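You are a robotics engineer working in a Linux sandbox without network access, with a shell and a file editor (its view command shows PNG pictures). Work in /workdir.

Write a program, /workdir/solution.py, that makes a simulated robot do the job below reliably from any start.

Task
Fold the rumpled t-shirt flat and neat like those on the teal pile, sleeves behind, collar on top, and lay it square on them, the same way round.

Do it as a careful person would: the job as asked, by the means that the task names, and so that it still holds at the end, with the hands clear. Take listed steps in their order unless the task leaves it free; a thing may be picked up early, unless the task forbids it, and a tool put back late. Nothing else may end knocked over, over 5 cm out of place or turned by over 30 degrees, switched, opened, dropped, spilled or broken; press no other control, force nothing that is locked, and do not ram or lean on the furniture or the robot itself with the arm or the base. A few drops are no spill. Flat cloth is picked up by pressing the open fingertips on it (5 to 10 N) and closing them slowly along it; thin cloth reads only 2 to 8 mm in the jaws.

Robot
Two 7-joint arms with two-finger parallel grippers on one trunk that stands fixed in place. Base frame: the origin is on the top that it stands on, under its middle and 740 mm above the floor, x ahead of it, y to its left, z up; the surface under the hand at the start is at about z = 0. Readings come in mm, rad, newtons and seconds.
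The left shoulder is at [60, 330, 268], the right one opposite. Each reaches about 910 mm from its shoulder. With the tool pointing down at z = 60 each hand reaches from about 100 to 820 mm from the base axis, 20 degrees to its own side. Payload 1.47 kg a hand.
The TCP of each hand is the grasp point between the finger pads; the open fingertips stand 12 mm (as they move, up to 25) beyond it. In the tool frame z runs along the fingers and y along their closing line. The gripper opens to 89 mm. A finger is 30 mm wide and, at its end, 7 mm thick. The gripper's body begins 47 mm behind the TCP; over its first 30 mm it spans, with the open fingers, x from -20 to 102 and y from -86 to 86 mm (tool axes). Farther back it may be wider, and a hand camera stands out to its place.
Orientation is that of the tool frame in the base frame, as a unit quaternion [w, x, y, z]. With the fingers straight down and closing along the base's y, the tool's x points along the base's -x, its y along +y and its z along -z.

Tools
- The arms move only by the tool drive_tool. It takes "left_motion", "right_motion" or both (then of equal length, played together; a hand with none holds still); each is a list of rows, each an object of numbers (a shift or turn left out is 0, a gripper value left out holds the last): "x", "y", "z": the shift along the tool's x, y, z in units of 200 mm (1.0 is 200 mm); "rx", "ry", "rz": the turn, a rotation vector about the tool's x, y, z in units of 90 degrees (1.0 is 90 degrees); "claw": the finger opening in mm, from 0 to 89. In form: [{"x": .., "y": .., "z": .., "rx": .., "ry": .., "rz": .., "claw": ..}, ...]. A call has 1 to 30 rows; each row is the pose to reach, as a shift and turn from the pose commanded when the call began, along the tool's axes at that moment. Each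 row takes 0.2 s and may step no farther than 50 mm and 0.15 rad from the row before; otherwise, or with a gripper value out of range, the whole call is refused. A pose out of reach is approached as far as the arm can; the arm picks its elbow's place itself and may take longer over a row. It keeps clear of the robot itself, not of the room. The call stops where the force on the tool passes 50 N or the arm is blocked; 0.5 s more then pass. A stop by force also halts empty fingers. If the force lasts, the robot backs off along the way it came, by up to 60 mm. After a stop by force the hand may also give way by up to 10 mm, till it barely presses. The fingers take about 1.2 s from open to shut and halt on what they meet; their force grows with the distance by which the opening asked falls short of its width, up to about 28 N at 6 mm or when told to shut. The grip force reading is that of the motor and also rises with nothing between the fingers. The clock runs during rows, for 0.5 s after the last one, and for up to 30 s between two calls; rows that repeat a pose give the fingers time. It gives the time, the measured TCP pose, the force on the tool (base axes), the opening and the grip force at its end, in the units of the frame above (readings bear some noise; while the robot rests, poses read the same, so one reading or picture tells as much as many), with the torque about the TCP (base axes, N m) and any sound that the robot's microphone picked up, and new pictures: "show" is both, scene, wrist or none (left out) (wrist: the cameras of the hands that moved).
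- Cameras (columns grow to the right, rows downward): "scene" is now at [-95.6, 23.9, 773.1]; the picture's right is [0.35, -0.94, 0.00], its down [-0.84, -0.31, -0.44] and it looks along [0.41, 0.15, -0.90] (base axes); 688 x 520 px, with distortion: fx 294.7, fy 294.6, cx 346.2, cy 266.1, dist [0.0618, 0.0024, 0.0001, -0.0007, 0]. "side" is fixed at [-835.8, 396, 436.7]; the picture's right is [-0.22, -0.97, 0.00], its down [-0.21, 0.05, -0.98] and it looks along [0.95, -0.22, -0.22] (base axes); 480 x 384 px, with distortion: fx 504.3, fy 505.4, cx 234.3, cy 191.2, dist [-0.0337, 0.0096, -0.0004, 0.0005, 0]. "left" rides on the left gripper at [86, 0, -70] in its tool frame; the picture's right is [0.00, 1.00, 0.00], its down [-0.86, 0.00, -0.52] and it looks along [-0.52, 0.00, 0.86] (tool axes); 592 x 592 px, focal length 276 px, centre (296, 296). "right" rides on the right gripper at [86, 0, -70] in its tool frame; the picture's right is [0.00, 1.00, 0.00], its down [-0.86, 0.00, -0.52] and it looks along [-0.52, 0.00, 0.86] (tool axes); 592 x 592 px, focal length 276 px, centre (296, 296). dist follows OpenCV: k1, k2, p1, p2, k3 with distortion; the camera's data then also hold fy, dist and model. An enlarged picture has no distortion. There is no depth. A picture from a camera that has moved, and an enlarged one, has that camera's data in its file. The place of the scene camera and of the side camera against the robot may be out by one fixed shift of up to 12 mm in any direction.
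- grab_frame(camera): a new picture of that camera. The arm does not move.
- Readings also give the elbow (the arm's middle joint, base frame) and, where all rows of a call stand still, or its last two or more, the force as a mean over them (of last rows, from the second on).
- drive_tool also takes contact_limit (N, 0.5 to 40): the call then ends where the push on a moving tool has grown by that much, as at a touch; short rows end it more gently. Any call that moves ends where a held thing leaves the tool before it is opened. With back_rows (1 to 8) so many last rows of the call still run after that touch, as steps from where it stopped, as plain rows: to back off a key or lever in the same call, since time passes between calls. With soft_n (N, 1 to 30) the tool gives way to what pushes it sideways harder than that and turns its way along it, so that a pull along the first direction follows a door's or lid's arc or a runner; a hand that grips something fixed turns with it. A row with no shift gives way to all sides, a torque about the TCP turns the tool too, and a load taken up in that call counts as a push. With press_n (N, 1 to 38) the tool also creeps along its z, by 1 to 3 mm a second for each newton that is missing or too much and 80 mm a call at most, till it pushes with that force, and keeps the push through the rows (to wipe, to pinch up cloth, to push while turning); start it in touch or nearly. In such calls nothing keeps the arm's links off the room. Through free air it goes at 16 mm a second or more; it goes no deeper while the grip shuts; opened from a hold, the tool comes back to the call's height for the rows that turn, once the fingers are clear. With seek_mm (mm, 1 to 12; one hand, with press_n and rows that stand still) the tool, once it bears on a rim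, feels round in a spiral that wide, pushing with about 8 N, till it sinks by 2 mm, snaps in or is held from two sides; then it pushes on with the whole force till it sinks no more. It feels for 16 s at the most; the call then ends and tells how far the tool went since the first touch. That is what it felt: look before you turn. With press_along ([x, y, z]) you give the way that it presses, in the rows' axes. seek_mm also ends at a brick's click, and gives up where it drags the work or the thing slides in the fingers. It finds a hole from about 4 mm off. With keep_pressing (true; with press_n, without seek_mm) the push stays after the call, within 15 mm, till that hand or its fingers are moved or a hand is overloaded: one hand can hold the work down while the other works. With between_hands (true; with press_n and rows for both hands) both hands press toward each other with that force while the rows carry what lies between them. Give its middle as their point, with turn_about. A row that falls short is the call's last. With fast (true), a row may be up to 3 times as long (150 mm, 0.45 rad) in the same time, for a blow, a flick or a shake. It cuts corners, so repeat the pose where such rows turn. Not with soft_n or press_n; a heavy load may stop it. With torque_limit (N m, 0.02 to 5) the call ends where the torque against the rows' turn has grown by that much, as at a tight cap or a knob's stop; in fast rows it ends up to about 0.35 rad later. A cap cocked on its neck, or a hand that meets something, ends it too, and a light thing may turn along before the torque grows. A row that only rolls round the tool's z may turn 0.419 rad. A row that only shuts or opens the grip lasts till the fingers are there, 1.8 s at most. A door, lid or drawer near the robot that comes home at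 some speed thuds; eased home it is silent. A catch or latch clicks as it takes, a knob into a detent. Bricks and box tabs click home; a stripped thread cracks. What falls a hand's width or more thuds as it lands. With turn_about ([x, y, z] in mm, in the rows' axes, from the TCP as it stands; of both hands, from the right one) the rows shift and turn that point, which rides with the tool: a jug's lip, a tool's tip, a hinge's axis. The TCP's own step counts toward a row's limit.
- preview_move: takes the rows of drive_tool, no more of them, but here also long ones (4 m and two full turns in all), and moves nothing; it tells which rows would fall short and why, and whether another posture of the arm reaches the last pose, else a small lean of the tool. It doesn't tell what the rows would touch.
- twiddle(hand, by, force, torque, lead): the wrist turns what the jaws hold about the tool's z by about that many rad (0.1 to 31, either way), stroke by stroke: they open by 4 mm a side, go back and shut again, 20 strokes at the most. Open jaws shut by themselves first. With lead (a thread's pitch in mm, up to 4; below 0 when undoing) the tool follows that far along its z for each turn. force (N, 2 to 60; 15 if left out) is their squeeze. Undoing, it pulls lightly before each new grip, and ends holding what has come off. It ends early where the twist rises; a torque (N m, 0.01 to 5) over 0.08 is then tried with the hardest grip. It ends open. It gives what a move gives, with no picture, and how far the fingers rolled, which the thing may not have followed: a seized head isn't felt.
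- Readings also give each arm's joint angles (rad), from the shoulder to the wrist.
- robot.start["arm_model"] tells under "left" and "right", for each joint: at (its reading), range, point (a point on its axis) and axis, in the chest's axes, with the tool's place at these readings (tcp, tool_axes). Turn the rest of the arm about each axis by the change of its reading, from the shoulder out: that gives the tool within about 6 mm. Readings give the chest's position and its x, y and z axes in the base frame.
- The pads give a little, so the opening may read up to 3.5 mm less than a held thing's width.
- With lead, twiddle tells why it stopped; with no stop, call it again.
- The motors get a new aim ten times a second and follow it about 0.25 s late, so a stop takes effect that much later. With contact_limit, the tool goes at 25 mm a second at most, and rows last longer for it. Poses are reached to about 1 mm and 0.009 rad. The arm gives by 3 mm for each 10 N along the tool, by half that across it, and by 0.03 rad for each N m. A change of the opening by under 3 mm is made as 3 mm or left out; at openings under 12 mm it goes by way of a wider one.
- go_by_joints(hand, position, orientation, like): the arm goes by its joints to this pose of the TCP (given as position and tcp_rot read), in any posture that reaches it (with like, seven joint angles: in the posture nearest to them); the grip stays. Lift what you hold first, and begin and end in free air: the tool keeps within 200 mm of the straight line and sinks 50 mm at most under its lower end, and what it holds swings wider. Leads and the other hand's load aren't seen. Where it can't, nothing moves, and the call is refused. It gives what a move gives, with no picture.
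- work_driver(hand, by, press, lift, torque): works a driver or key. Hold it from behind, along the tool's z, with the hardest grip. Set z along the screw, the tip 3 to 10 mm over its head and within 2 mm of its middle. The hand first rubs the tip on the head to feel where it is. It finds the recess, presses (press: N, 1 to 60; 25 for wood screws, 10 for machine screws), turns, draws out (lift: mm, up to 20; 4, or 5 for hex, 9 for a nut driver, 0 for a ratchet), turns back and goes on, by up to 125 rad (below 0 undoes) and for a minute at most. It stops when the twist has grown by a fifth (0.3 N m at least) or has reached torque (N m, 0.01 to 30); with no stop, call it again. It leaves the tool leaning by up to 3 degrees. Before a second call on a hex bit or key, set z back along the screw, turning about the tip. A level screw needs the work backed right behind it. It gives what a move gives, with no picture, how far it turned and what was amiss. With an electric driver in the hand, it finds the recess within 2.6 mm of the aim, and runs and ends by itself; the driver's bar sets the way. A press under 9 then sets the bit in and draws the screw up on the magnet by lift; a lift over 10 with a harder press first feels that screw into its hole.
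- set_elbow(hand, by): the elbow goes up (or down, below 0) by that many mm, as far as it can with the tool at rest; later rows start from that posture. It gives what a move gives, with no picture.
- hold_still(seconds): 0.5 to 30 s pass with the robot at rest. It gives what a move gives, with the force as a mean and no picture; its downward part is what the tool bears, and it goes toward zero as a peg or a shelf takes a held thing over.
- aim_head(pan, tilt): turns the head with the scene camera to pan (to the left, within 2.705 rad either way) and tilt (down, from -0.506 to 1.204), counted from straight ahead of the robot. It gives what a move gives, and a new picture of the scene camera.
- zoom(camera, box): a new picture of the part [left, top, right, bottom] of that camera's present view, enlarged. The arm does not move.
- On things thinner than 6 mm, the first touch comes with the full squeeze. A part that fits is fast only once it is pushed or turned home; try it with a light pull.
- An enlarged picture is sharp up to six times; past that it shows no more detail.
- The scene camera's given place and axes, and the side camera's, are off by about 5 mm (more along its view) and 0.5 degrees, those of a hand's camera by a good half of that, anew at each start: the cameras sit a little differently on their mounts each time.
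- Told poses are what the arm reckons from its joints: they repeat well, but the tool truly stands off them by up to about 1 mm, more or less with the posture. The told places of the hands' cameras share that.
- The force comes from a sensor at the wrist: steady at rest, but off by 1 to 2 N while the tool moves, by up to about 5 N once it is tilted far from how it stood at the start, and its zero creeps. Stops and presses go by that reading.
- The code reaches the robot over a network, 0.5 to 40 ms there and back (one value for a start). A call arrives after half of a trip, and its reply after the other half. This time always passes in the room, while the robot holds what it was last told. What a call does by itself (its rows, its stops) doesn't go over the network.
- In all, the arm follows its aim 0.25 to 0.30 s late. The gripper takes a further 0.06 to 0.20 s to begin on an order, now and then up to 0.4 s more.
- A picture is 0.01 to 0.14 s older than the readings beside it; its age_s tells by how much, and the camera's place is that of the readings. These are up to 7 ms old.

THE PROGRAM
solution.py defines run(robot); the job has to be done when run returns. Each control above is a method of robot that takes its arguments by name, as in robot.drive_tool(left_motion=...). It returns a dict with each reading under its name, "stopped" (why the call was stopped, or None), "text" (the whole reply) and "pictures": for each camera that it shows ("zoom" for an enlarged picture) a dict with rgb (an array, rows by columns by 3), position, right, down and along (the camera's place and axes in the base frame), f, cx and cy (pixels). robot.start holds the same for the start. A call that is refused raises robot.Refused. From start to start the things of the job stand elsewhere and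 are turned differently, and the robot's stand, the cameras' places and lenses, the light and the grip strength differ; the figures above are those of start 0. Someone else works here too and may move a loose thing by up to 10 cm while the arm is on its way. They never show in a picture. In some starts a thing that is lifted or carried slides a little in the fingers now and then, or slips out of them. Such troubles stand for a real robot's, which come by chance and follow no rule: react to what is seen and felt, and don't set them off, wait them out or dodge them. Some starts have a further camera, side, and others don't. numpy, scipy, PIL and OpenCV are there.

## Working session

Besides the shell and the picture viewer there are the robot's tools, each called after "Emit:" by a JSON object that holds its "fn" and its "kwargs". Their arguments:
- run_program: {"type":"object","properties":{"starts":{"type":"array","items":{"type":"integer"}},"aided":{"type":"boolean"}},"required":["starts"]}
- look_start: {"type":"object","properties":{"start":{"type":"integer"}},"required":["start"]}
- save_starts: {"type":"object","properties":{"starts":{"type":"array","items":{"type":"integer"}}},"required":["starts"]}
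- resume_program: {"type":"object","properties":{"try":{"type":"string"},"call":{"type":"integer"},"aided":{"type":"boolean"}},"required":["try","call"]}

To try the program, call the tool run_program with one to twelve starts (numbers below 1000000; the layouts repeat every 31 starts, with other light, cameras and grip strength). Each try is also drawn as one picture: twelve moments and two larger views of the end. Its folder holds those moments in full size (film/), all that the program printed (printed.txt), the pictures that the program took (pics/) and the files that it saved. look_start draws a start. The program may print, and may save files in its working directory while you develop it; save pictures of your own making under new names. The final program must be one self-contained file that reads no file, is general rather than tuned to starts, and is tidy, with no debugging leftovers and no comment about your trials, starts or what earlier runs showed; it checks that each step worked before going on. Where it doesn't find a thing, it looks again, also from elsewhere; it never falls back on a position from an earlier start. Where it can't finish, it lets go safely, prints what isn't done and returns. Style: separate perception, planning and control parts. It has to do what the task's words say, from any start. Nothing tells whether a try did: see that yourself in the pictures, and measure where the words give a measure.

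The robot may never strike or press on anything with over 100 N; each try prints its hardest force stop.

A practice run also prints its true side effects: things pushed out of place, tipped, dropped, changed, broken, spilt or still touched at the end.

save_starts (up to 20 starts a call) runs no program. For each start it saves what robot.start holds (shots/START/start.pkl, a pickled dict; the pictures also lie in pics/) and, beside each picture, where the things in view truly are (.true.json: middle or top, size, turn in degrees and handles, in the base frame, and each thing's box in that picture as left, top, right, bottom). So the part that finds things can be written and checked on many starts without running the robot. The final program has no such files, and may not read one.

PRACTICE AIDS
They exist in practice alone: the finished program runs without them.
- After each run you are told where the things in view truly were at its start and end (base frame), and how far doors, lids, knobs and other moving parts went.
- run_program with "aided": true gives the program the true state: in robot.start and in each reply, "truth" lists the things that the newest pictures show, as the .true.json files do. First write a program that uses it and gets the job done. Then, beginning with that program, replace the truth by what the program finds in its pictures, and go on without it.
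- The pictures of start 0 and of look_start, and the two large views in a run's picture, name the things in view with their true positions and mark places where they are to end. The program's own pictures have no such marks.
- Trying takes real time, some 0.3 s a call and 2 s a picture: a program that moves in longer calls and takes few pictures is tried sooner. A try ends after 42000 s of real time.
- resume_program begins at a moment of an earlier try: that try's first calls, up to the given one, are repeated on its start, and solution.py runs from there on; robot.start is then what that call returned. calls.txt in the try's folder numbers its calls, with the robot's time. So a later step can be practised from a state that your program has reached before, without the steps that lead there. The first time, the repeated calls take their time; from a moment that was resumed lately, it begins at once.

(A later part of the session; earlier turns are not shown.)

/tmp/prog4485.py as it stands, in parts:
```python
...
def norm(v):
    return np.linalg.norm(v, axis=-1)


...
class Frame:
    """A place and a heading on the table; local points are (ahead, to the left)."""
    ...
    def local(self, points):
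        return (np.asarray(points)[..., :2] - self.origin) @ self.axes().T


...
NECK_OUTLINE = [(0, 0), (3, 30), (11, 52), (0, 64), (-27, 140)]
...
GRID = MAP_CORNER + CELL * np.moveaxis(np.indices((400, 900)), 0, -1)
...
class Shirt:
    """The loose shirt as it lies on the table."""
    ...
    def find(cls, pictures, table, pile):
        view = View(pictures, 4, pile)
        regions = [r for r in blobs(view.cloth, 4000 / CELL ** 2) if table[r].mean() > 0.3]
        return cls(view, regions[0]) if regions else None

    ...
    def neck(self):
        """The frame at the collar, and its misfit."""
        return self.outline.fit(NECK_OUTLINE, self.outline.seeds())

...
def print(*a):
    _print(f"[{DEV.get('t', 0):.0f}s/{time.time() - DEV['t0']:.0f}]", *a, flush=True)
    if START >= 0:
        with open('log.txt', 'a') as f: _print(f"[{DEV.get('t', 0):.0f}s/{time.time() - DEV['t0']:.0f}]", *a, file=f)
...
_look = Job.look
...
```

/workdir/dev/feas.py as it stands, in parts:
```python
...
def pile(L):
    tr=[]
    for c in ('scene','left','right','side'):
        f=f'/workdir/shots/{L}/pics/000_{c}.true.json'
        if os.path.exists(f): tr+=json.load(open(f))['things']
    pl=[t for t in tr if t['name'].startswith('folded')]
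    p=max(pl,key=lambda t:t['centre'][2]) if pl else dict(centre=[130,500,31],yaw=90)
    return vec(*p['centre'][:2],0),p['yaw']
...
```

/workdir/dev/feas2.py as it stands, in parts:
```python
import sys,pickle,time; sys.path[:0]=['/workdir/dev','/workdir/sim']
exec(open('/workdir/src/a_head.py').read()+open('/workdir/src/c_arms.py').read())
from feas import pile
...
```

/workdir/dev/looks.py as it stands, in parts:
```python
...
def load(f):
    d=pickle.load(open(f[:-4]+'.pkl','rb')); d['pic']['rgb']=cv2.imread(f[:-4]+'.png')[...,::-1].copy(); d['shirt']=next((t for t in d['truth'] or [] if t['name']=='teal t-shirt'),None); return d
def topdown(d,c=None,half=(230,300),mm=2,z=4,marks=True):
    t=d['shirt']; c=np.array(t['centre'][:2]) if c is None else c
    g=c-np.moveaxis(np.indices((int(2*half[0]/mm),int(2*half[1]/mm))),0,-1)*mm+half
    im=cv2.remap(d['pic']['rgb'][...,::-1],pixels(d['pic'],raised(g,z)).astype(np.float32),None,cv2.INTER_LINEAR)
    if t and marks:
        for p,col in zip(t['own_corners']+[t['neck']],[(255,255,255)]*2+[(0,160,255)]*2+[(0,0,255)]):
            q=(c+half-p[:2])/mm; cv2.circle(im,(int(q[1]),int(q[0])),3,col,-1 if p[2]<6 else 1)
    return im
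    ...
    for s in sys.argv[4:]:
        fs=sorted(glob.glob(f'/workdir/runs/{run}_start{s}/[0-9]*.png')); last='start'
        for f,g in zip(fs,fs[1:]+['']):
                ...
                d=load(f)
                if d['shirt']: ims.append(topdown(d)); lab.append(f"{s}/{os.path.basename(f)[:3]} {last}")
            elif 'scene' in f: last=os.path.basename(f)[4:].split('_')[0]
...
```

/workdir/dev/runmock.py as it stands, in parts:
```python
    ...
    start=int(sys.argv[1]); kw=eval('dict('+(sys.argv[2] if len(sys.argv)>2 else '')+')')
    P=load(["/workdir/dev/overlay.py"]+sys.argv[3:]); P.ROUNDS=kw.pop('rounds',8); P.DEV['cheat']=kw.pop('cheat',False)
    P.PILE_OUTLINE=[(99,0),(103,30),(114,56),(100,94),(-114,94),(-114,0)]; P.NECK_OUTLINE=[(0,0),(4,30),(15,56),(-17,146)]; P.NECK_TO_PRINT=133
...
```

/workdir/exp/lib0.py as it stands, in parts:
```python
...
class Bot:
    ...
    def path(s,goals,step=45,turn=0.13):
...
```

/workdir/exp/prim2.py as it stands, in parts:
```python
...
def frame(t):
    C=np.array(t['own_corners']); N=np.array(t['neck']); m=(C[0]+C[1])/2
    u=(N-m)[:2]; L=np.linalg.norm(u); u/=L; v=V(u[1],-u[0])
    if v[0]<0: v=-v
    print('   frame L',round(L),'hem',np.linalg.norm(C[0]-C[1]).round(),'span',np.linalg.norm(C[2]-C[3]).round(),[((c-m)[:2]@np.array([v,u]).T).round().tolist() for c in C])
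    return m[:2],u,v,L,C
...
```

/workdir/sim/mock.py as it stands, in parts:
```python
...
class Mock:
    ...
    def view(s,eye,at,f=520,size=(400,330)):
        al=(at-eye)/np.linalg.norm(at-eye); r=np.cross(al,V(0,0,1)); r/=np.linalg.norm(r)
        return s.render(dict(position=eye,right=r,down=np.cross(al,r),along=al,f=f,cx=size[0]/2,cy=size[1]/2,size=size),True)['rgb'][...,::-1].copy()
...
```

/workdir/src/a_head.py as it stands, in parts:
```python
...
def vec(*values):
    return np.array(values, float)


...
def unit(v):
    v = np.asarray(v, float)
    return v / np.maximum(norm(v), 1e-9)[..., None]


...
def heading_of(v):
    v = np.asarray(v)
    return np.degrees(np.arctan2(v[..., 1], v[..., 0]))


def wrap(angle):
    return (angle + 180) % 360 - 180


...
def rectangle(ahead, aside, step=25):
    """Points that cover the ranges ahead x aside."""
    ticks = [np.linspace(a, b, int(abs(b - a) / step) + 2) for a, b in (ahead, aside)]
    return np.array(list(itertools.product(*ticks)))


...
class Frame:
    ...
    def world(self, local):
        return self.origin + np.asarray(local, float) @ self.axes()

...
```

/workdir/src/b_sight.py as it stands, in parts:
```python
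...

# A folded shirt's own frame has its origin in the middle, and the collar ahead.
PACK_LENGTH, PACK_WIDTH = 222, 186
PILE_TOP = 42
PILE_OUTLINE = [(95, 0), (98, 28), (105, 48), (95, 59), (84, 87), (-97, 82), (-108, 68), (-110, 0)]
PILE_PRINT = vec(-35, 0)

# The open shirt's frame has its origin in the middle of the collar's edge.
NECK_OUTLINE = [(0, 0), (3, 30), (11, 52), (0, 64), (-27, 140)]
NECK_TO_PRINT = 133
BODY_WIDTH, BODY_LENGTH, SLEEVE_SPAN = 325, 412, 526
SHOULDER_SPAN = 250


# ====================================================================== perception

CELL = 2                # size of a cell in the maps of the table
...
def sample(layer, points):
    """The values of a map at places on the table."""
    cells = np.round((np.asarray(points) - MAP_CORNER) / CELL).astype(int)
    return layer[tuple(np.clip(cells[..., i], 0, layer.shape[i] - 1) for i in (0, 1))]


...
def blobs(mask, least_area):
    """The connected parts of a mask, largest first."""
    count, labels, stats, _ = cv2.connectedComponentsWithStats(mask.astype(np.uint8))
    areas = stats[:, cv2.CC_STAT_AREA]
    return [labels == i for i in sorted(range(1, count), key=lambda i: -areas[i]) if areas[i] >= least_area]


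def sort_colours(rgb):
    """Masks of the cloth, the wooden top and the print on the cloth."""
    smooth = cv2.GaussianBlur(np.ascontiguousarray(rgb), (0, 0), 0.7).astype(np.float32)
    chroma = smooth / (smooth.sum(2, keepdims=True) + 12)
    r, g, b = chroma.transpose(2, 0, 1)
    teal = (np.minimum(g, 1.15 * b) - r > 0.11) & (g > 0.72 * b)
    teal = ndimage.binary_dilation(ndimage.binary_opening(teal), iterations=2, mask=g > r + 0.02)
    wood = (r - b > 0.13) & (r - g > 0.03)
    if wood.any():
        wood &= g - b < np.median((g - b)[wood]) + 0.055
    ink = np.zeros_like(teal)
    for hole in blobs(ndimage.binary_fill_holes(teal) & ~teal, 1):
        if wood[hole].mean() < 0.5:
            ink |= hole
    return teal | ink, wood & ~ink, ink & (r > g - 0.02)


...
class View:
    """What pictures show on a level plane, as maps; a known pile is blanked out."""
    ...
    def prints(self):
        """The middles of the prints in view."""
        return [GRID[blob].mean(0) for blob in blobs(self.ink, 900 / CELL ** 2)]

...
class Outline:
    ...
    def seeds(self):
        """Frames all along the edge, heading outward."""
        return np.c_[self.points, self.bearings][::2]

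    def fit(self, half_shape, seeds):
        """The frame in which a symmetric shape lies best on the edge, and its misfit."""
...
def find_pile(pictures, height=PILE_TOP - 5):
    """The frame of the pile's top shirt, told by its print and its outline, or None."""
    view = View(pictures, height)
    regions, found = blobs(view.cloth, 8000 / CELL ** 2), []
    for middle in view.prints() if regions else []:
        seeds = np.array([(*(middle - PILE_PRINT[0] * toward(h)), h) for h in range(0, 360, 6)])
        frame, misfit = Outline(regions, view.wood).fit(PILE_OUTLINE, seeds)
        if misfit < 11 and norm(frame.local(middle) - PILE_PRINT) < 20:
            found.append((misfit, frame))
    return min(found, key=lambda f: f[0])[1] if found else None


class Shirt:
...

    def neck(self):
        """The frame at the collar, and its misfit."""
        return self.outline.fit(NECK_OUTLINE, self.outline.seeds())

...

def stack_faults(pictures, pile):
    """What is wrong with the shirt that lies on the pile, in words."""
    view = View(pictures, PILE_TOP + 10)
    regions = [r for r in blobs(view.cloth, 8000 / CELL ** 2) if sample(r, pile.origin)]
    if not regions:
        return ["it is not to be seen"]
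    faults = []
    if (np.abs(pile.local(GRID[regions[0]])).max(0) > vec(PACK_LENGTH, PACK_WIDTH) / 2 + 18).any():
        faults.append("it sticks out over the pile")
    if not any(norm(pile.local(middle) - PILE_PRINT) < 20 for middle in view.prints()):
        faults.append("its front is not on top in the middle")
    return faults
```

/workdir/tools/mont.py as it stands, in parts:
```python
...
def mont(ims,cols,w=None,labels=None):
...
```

View /workdir/view/a.png

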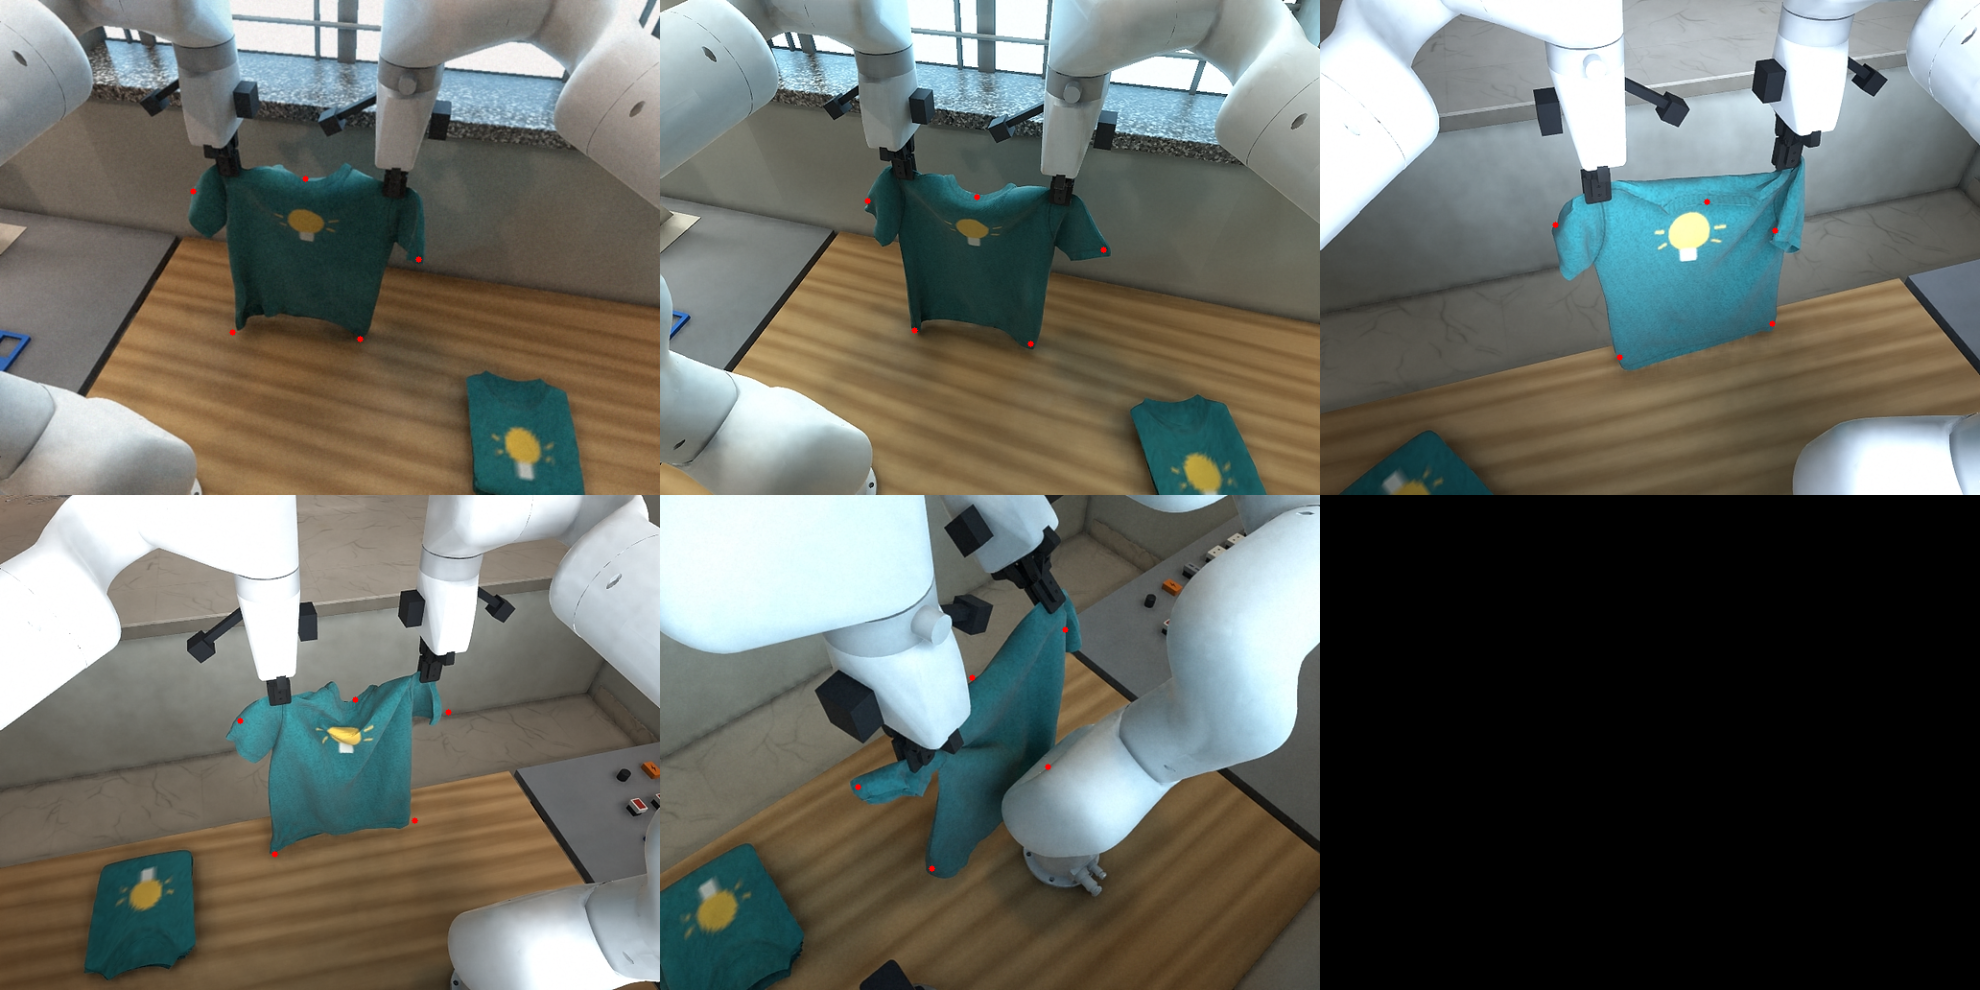

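```bash
cd /workdir; cat > dev/states.py <<'E'
"""All shirt states seen in runs, as (name, after, Shirt, truth, picture record)."""
import sys; sys.path.insert(0,'/workdir/dev'); from looks import *
def states(run,starts=None,only=None):
    for folder in sorted(glob.glob(f'/workdir/runs/{run}_start*')):
        s=int(folder.split('start')[1])
        if starts and s not in starts: continue
        fs=sorted(glob.glob(folder+'/[0-9]*.png')); last='start'
        for f,g in zip(fs,fs[1:]+['']):
            if 'look' in f and 'look' not in g:
                if only and last not in only: continue
                d=load(f)
                if d['shirt'] and d['pile']:
                    sh=Shirt.find([d['pic']],np.ones(GRID.shape[:2],bool),Frame(*d['pile']))
                    if sh: yield f"{s}/{os.path.basename(f)[:3]}",last,sh,d['shirt'],d
            elif 'scene' in f: last=os.path.basename(f)[4:].split('_')[0]
def mark(im,d,pts,col,half=(230,300),mm=2,r=5):
    c=np.array(d['shirt']['centre'][:2])
    for p in np.atleast_2d(pts):
        q=(c+half-p[:2])/mm; cv2.circle(im,(int(q[1]),int(q[0])),r,col,1 if r>2 else -1)
E
cat > /tmp/p3.py <<'E'
import sys; sys.path.insert(0,'/workdir/dev'); from states import *
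im=np.full((500,1400,3),255,np.uint8); k=0
for n,last,sh,t,d in states('010',only=['spread','drawout','turnover']):
    f,m=sh.neck(); ok=norm(f.origin-t['neck'][:2])<20
    print(n,last,round(m,1),'TRUE' if ok else '')
    if ok:
        L=f.local(sh.outline.points); k+=1
        for a,b in L[(abs(L[:,1])<170)&(L[:,0]>-80)]: cv2.circle(im,(int(700+4*b),int(150-4*a)),1,[(255,0,0),(0,150,0),(0,0,255),(0,0,0),(200,0,200),(0,150,200)][k%6],-1)
for a,b in NECK_OUTLINE:
    for s in(1,-1): cv2.circle(im,(int(700+4*b*s),int(150-4*a)),6,(0,0,0),1)
cv2.imwrite('view/a.png',im)
E
python /tmp/p3.py | awk '{printf "%s | ", $0}'
```

```text
0/025 drawout 7.6  | 0/027 drawout 5.6  | 0/030 spread 6.3  | 1/007 drawout 4.1  | 1/009 spread 5.1  | 1/011 drawout 4.5  | 1/013 spread 2.4 TRUE | 12/009 drawout 2.9  | 12/012 spread 4.3  | 12/014 drawout 6.2  | 12/017 turnover 5.2  | 12/019 drawout 4.8  | 12/022 spread 6.4  | 12/024 drawout 4.3  | 12/027 spread 7.0  | 2/009 drawout 5.4  | 2/012 spread 6.5  | 2/015 drawout 7.3  | 2/018 spread 7.2  | 2/021 drawout 7.1  | 2/024 spread 3.3 TRUE | 2/026 drawout 5.9  | 2/029 spread 6.6  | 22/008 drawout 5.2  | 22/012 spread 6.2  | 22/014 drawout 6.2  | 22/017 spread 5.3  | 22/019 drawout 6.0  | 22/021 spread 6.2  | 25/009 drawout 4.0  | 25/012 spread 7.3  | 25/015 turnover 6.9  | 25/017 drawout 4.5  | 25/020 spread 7.8  | 25/022 drawout 6.2  | 25/025 spread 4.3 TRUE | 28/008 drawout 5.3  | 28/010 drawout 5.0  | 28/012 spread 6.9  | 28/015 turnover 5.7  | 29/009 drawout 5.7  | 29/013 spread 6.4  | 29/016 drawout 7.4  | 29/020 spread 6.7  | 29/023 drawout 5.0  | 29/026 spread 7.7  | 29/029 drawout 4.8  | 29/033 spread 6.9 TRUE | 3/007 drawout 5.5  | 3/010 spread 6.3  | 3/012 drawout 6.0  | 3/015 spread 7.5  | 3/017 drawout 5.1  | 3/020 spread 4.3  | 3/030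 drawout 5.8  | 7/007 drawout 4.6  | 7/009 spread 5.8  | 7/011 drawout 5.1  | 7/013 spread 7.3  | 7/015 drawout 7.0  | 7/017 spread 1.7 TRUE | 7/027 drawout 4.6  | 
```

View /workdir/view/a.png

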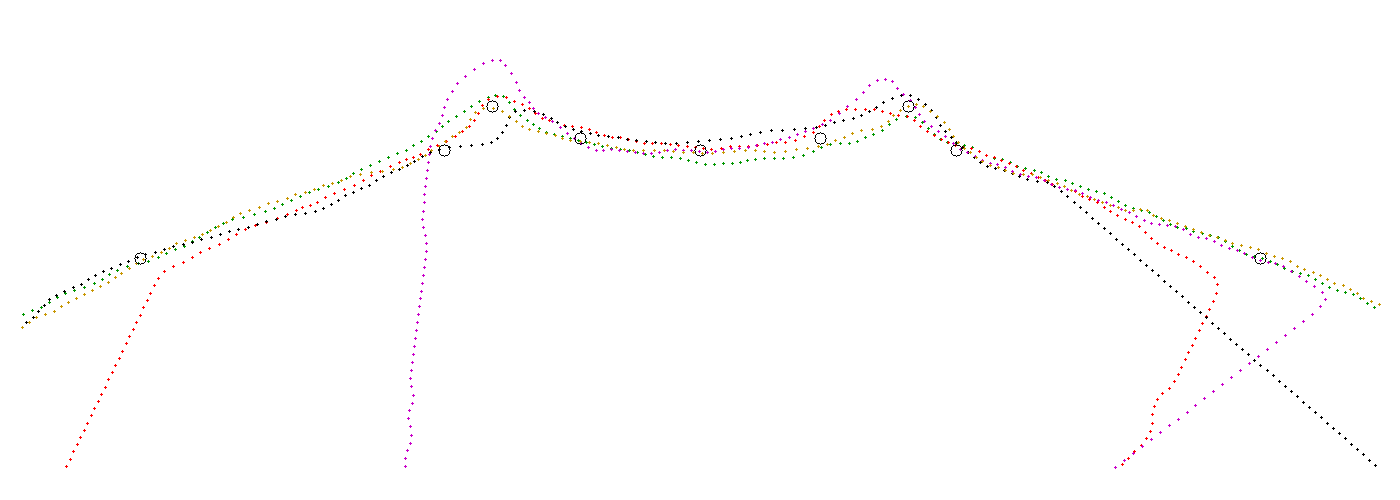

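```bash
cd /workdir; cp -r src old/src_v2; python - <<'E'
import re
a=open('src/a_head.py').read()
i=a.index('# A folded shirt\'s own frame')
a=a[:i]+'''# A folded shirt's own frame has its origin in the middle, and the collar ahead.
PACK_LENGTH, PACK_WIDTH = 222, 186
PILE_TOP = 42
PILE_OUTLINE = [(95, 0), (98, 28), (105, 48), (95, 59), (84, 87), (-97, 82), (-108, 68), (-110, 0)]
PILE_PRINT = vec(-28, 0)

# The open shirt, and half its outline from the middle of the collar's edge.
BODY_WIDTH, BODY_LENGTH, SLEEVE_SPAN = 320, 412, 526
NECK_OUTLINE = [(0, 0), (3, 30), (12, 52), (0, 64), (-27, 140)]
SHOULDER_SPAN = 250
PRINT_RADIUS = 28
PRINT_TO_FOLD = 98      # from the middle of the print down to the line that halves the shirt


'''
open('src/a_head.py','w').write(a)
b=open('src/b_sight.py').read()
b=b.replace("return teal | ink, wood & ~ink, ink & (r > g - 0.02)","return teal | ink, wood & ~ink, ink & (r > b + 0.1)")
b=b.replace('"""Masks of the cloth, the wooden top and the print on the cloth."""','"""Masks of the cloth, the wooden top and the yellow print on the cloth."""')
b=b.replace('''        """The middles of the prints in view."""
        return [GRID[blob].mean(0) for blob in blobs(self.ink, 900 / CELL ** 2)]''','''        """The cells of each print in view."""
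        return [GRID[blob] for blob in blobs(self.ink, 600 / CELL ** 2)]''')
b=b.replace("for middle in view.prints() if regions else []:","for middle in [cells.mean(0) for cells in view.prints() if regions]:")
i=b.index('    def neck(self):'); j=b.index('def stack_faults')
b=b[:i]+'''    def covers(self, points):
        return sample(self.region, points).mean() > 0.97

    def shoulders(self):
        """Where to pinch both shoulders, if the collar lies open on the edge; else None."""
        neck, misfit = self.outline.fit(NECK_OUTLINE, self.outline.seeds())
        if misfit > 4.5 or not self.covers(neck.world(rectangle((-120, -45), (-100, 100)))):
            return None
        return self.end_places(neck, SHOULDER_SPAN)

    def end_places(self, frame, span):
        """Two places, so far apart, just inside the edge that lies ahead in the frame."""
        cells = frame.local(self.cells)
        lanes = [cells[np.abs(cells[:, 1] - side * span / 2) < 4] for side in (1, -1)]
        if not all(len(lane) for lane in lanes):
            return None
        return frame.world([(lane[:, 0].max() - 15, lane[0, 1]) for lane in lanes])

    def hem(self):
        """Where to pinch both ends of the hem, or None.

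        The hem is a straight edge from a square corner to another corner.
        """
        edge, normals = self.outline.points, self.outline.normals
        before, after = (unit(np.roll(edge, k, 0) - edge) for k in (18, -18))
        turn = (180 - np.degrees(np.arccos(np.clip((before * after).sum(1), -1, 1))))
        turn *= ((before + after) * normals).sum(1) < 0
        corners = np.flatnonzero((turn == ndimage.maximum_filter1d(turn, 31, mode="wrap")) & (turn > 50))
        found = []
        for i, j in zip(corners, np.roll(corners, -1)):
            run = (i + np.arange((j - i) % len(edge) + 1)) % len(edge)
            length, along = norm(edge[j] - edge[i]), unit(edge[j] - edge[i])
            if not 190 < length < BODY_WIDTH + 20 or self.outline.seen[run].mean() < 0.8:
                continue
            out = unit(normals[run].mean(0))
            for square, part in ((i, run[6:len(run) * 2 // 3]), (j, run[len(run) // 3:-6])):
                slope = np.polyfit(edge[part] @ along, edge[part] @ out, 1)
                crooked = np.abs(edge[part] @ out - np.polyval(slope, edge[part] @ along)).max()
                if crooked < 6 and abs(slope[0]) < 0.17 and abs(turn[square] - 90) < 28:
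                    places = [edge[i] + 24 * along - 14 * out, edge[j] - 24 * along - 14 * out]
                    found.append((crooked + abs(length - 280) / 20, np.array(places)))
        return min(found, key=lambda f: f[0])[1] if found else None

    def body(self, laid):
        """The frame midway between the body's sides, and their distance; or None.

        The shirt was laid out in about the given frame, with its collar ahead.
        """
        edge = laid.local(self.outline.points)
        turns = heading_of(self.outline.normals) - laid.heading
        lines = []
        for side in (1, -1):
            points = edge[(np.abs(wrap(turns - 90 * side)) < 25) & (np.abs(edge[:, 0] + 30) < 110)]
            lines.append(straight_line(points))
        if None in lines:
            return None
        (slope, middle), (taper, width) = np.mean(lines, 0), np.subtract(*lines)
        if abs(taper) > 0.3 or not 0.75 * BODY_WIDTH < width < BODY_WIDTH + 15:
            return None
        return Frame(laid.world((0, middle)), laid.heading + np.degrees(np.arctan(slope))), width

    def print_in(self, frame):
        """The middle of the shirt's print in the frame, told from its lower rim; or None."""
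        for cells in self.view.prints():
            if sample(self.region, cells).all():
                local = frame.local(cells)
                return vec(local[:, 0].min() + PRINT_RADIUS, np.median(local[:, 1]))
        return None

    def pack(self, laid):
        """The frame of the halved shirt, laid in about the given one; None unless it is neat."""
        edge = laid.local(self.outline.points)
        back = np.abs(wrap(heading_of(self.outline.normals) - laid.heading - 180)) < 25
        line = straight_line(edge[back & (np.abs(edge[:, 1]) < BODY_WIDTH / 2), ::-1], 200)
        if line is None:
            return None
        fold = Frame(laid.world((line[1], 0)), laid.heading - np.degrees(np.arctan(line[0])))
        spot = self.print_in(fold)
        if spot is None or abs(spot[0] - PRINT_TO_FOLD + 8) > 22:
            return None
        cells = fold.local(self.cells) - (0, spot[1])
        length = cells[np.abs(cells[:, 1]) < PACK_WIDTH / 2, 0].max()
        if abs(length - PACK_LENGTH) > 22:
            return None
        return Frame(fold.world((length / 2, spot[1])), fold.heading)


'''+b[j:]
b=b.replace('''def sort_colours(rgb):''','''def straight_line(points, least_length=60):
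    """(slope, offset) of the line y(x) on which most of the points lie, or None."""
    if len(points) * CELL < least_length:
        return None
    slopes = np.linspace(-0.35, 0.35, 36)[:, None]
    offsets = points[:, 1] - slopes * points[:, 0]
    near = np.abs(offsets[:, :, None] - offsets[:, None]) < 3
    on = near[np.unravel_index(near.sum(2).argmax(), offsets.shape)]
    return tuple(np.polyfit(*points[on].T, 1)) if on.sum() * CELL >= least_length else None


def sort_colours(rgb):''')
b=b.replace("if not any(norm(pile.local(middle) - PILE_PRINT) < 20 for middle in view.prints()):","if not any(norm(pile.local(cells.mean(0)) - PILE_PRINT) < 20 for cells in view.prints()):")
open('src/b_sight.py','w').write(b)
E
cat > /tmp/p4.py <<'E'
import sys; sys.path.insert(0,'/workdir/dev'); from states import *
ims=[];lab=[]
for n,last,sh,t,d in states('010',only=['spread','turnover']):
    im=topdown(d); h=sh.hem(); s=sh.shoulders()
    if h is not None: mark(im,d,h,(0,255,255))
    if s is not None: mark(im,d,s,(255,0,255))
    if last=='turnover':
        laid=Frame(vec(t['centre'][0]-20,t['centre'][1]),0); r=sh.body(laid); print(n,r)
        if r: p=sh.print_in(r[0]); print(p); mark(im,d,r[0].world([(p[0]-98,s*125) for s in(1,0,-1)]),(0,0,255))
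    ims.append(im); lab.append(n)
cv2.imwrite('view/a.png',mont(ims,6,300,lab))
for f in sorted(glob.glob('runs/010_start*/00[1-4]_look.png')):
    d=load(f); p=find_pile([d['pic']]); T=[t for t in d['truth'] or [] if t['name'].startswith('folded')]
    if p and T:
        T=max(T,key=lambda t:t['centre'][2]); v=View([d['pic']],PILE_TOP-5); print(f[14:-9],p.local(np.array(T['centre'])).round(1),round(wrap(p.heading-T['yaw']-90),1),[p.local(c.mean(0)).round() for c in v.prints()])
E
python /tmp/p4.py
```

```text
Traceback (most recent call last):
  File "<stdin>", line 3, in <module>
ValueError: substring not found
Traceback (most recent call last):
  File "/tmp/p4.py", line 4, in <module>
    im=topdown(d); h=sh.hem(); s=sh.shoulders()
                                 ~~~~~~~~~~~~^^
TypeError: Shirt.shoulders() missing 1 required positional argument: 'neck'
```

View /workdir/view/a.png

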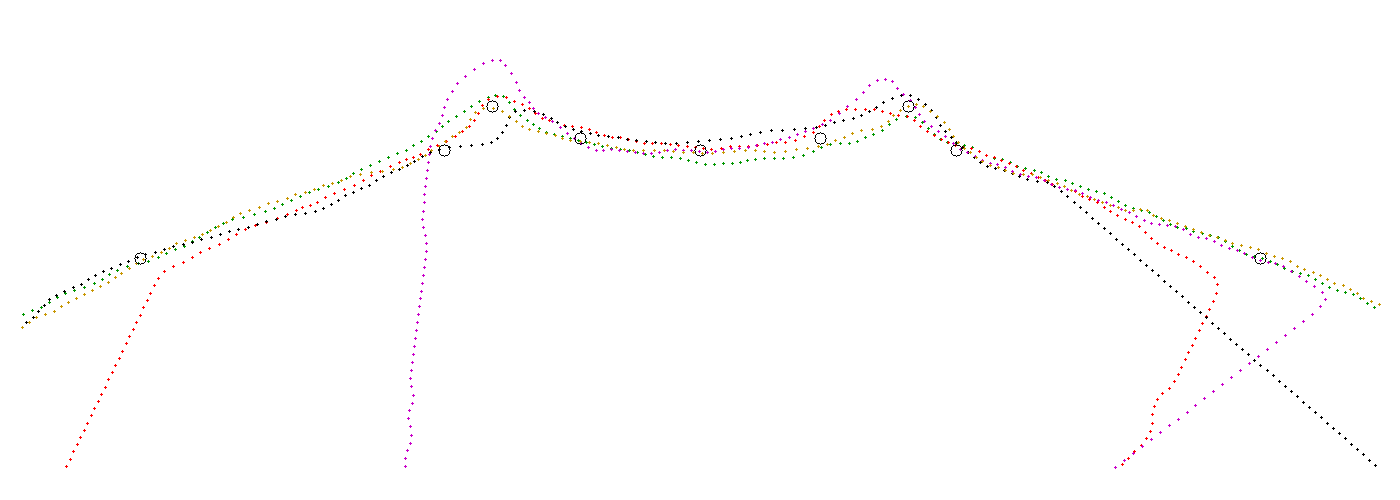

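```bash
cd /workdir; ls; ls src dev sim tools; wc -l src/*; cat build.sh
```

```text
build.sh
cmd
dev
exp
old
pics
runs
shots
sim
solution.py
src
start0
tools
view
dev:
__pycache__
an1.py
an2.py
an3.py
arm.py
cover.py
feas.py
feas2.py
looks.py
overlay.py
plan1.py
runmock.py
states.py
whyfail.py
x10.py

sim:
__pycache__
cache
cloth.py
ctl.py
d1.py
d2.py
ideal.py
jit.py
mock.py
p0.py
s1.py
s2.py
s3.py
s4.py
t0.py

src:
a_head.py
b_sight.py
c_arms.py
d_errands.py
e_control.py

tools:
__pycache__
dry.py
geo.py
mont.py
   79 src/a_head.py
  261 src/b_sight.py
  362 src/c_arms.py
  195 src/d_errands.py
  287 src/e_control.py
 1184 total
#!/bin/bash
# build.sh out [overlay files...]
out=$1; shift; cd /workdir; cat src/*.py "$@" > $out
```

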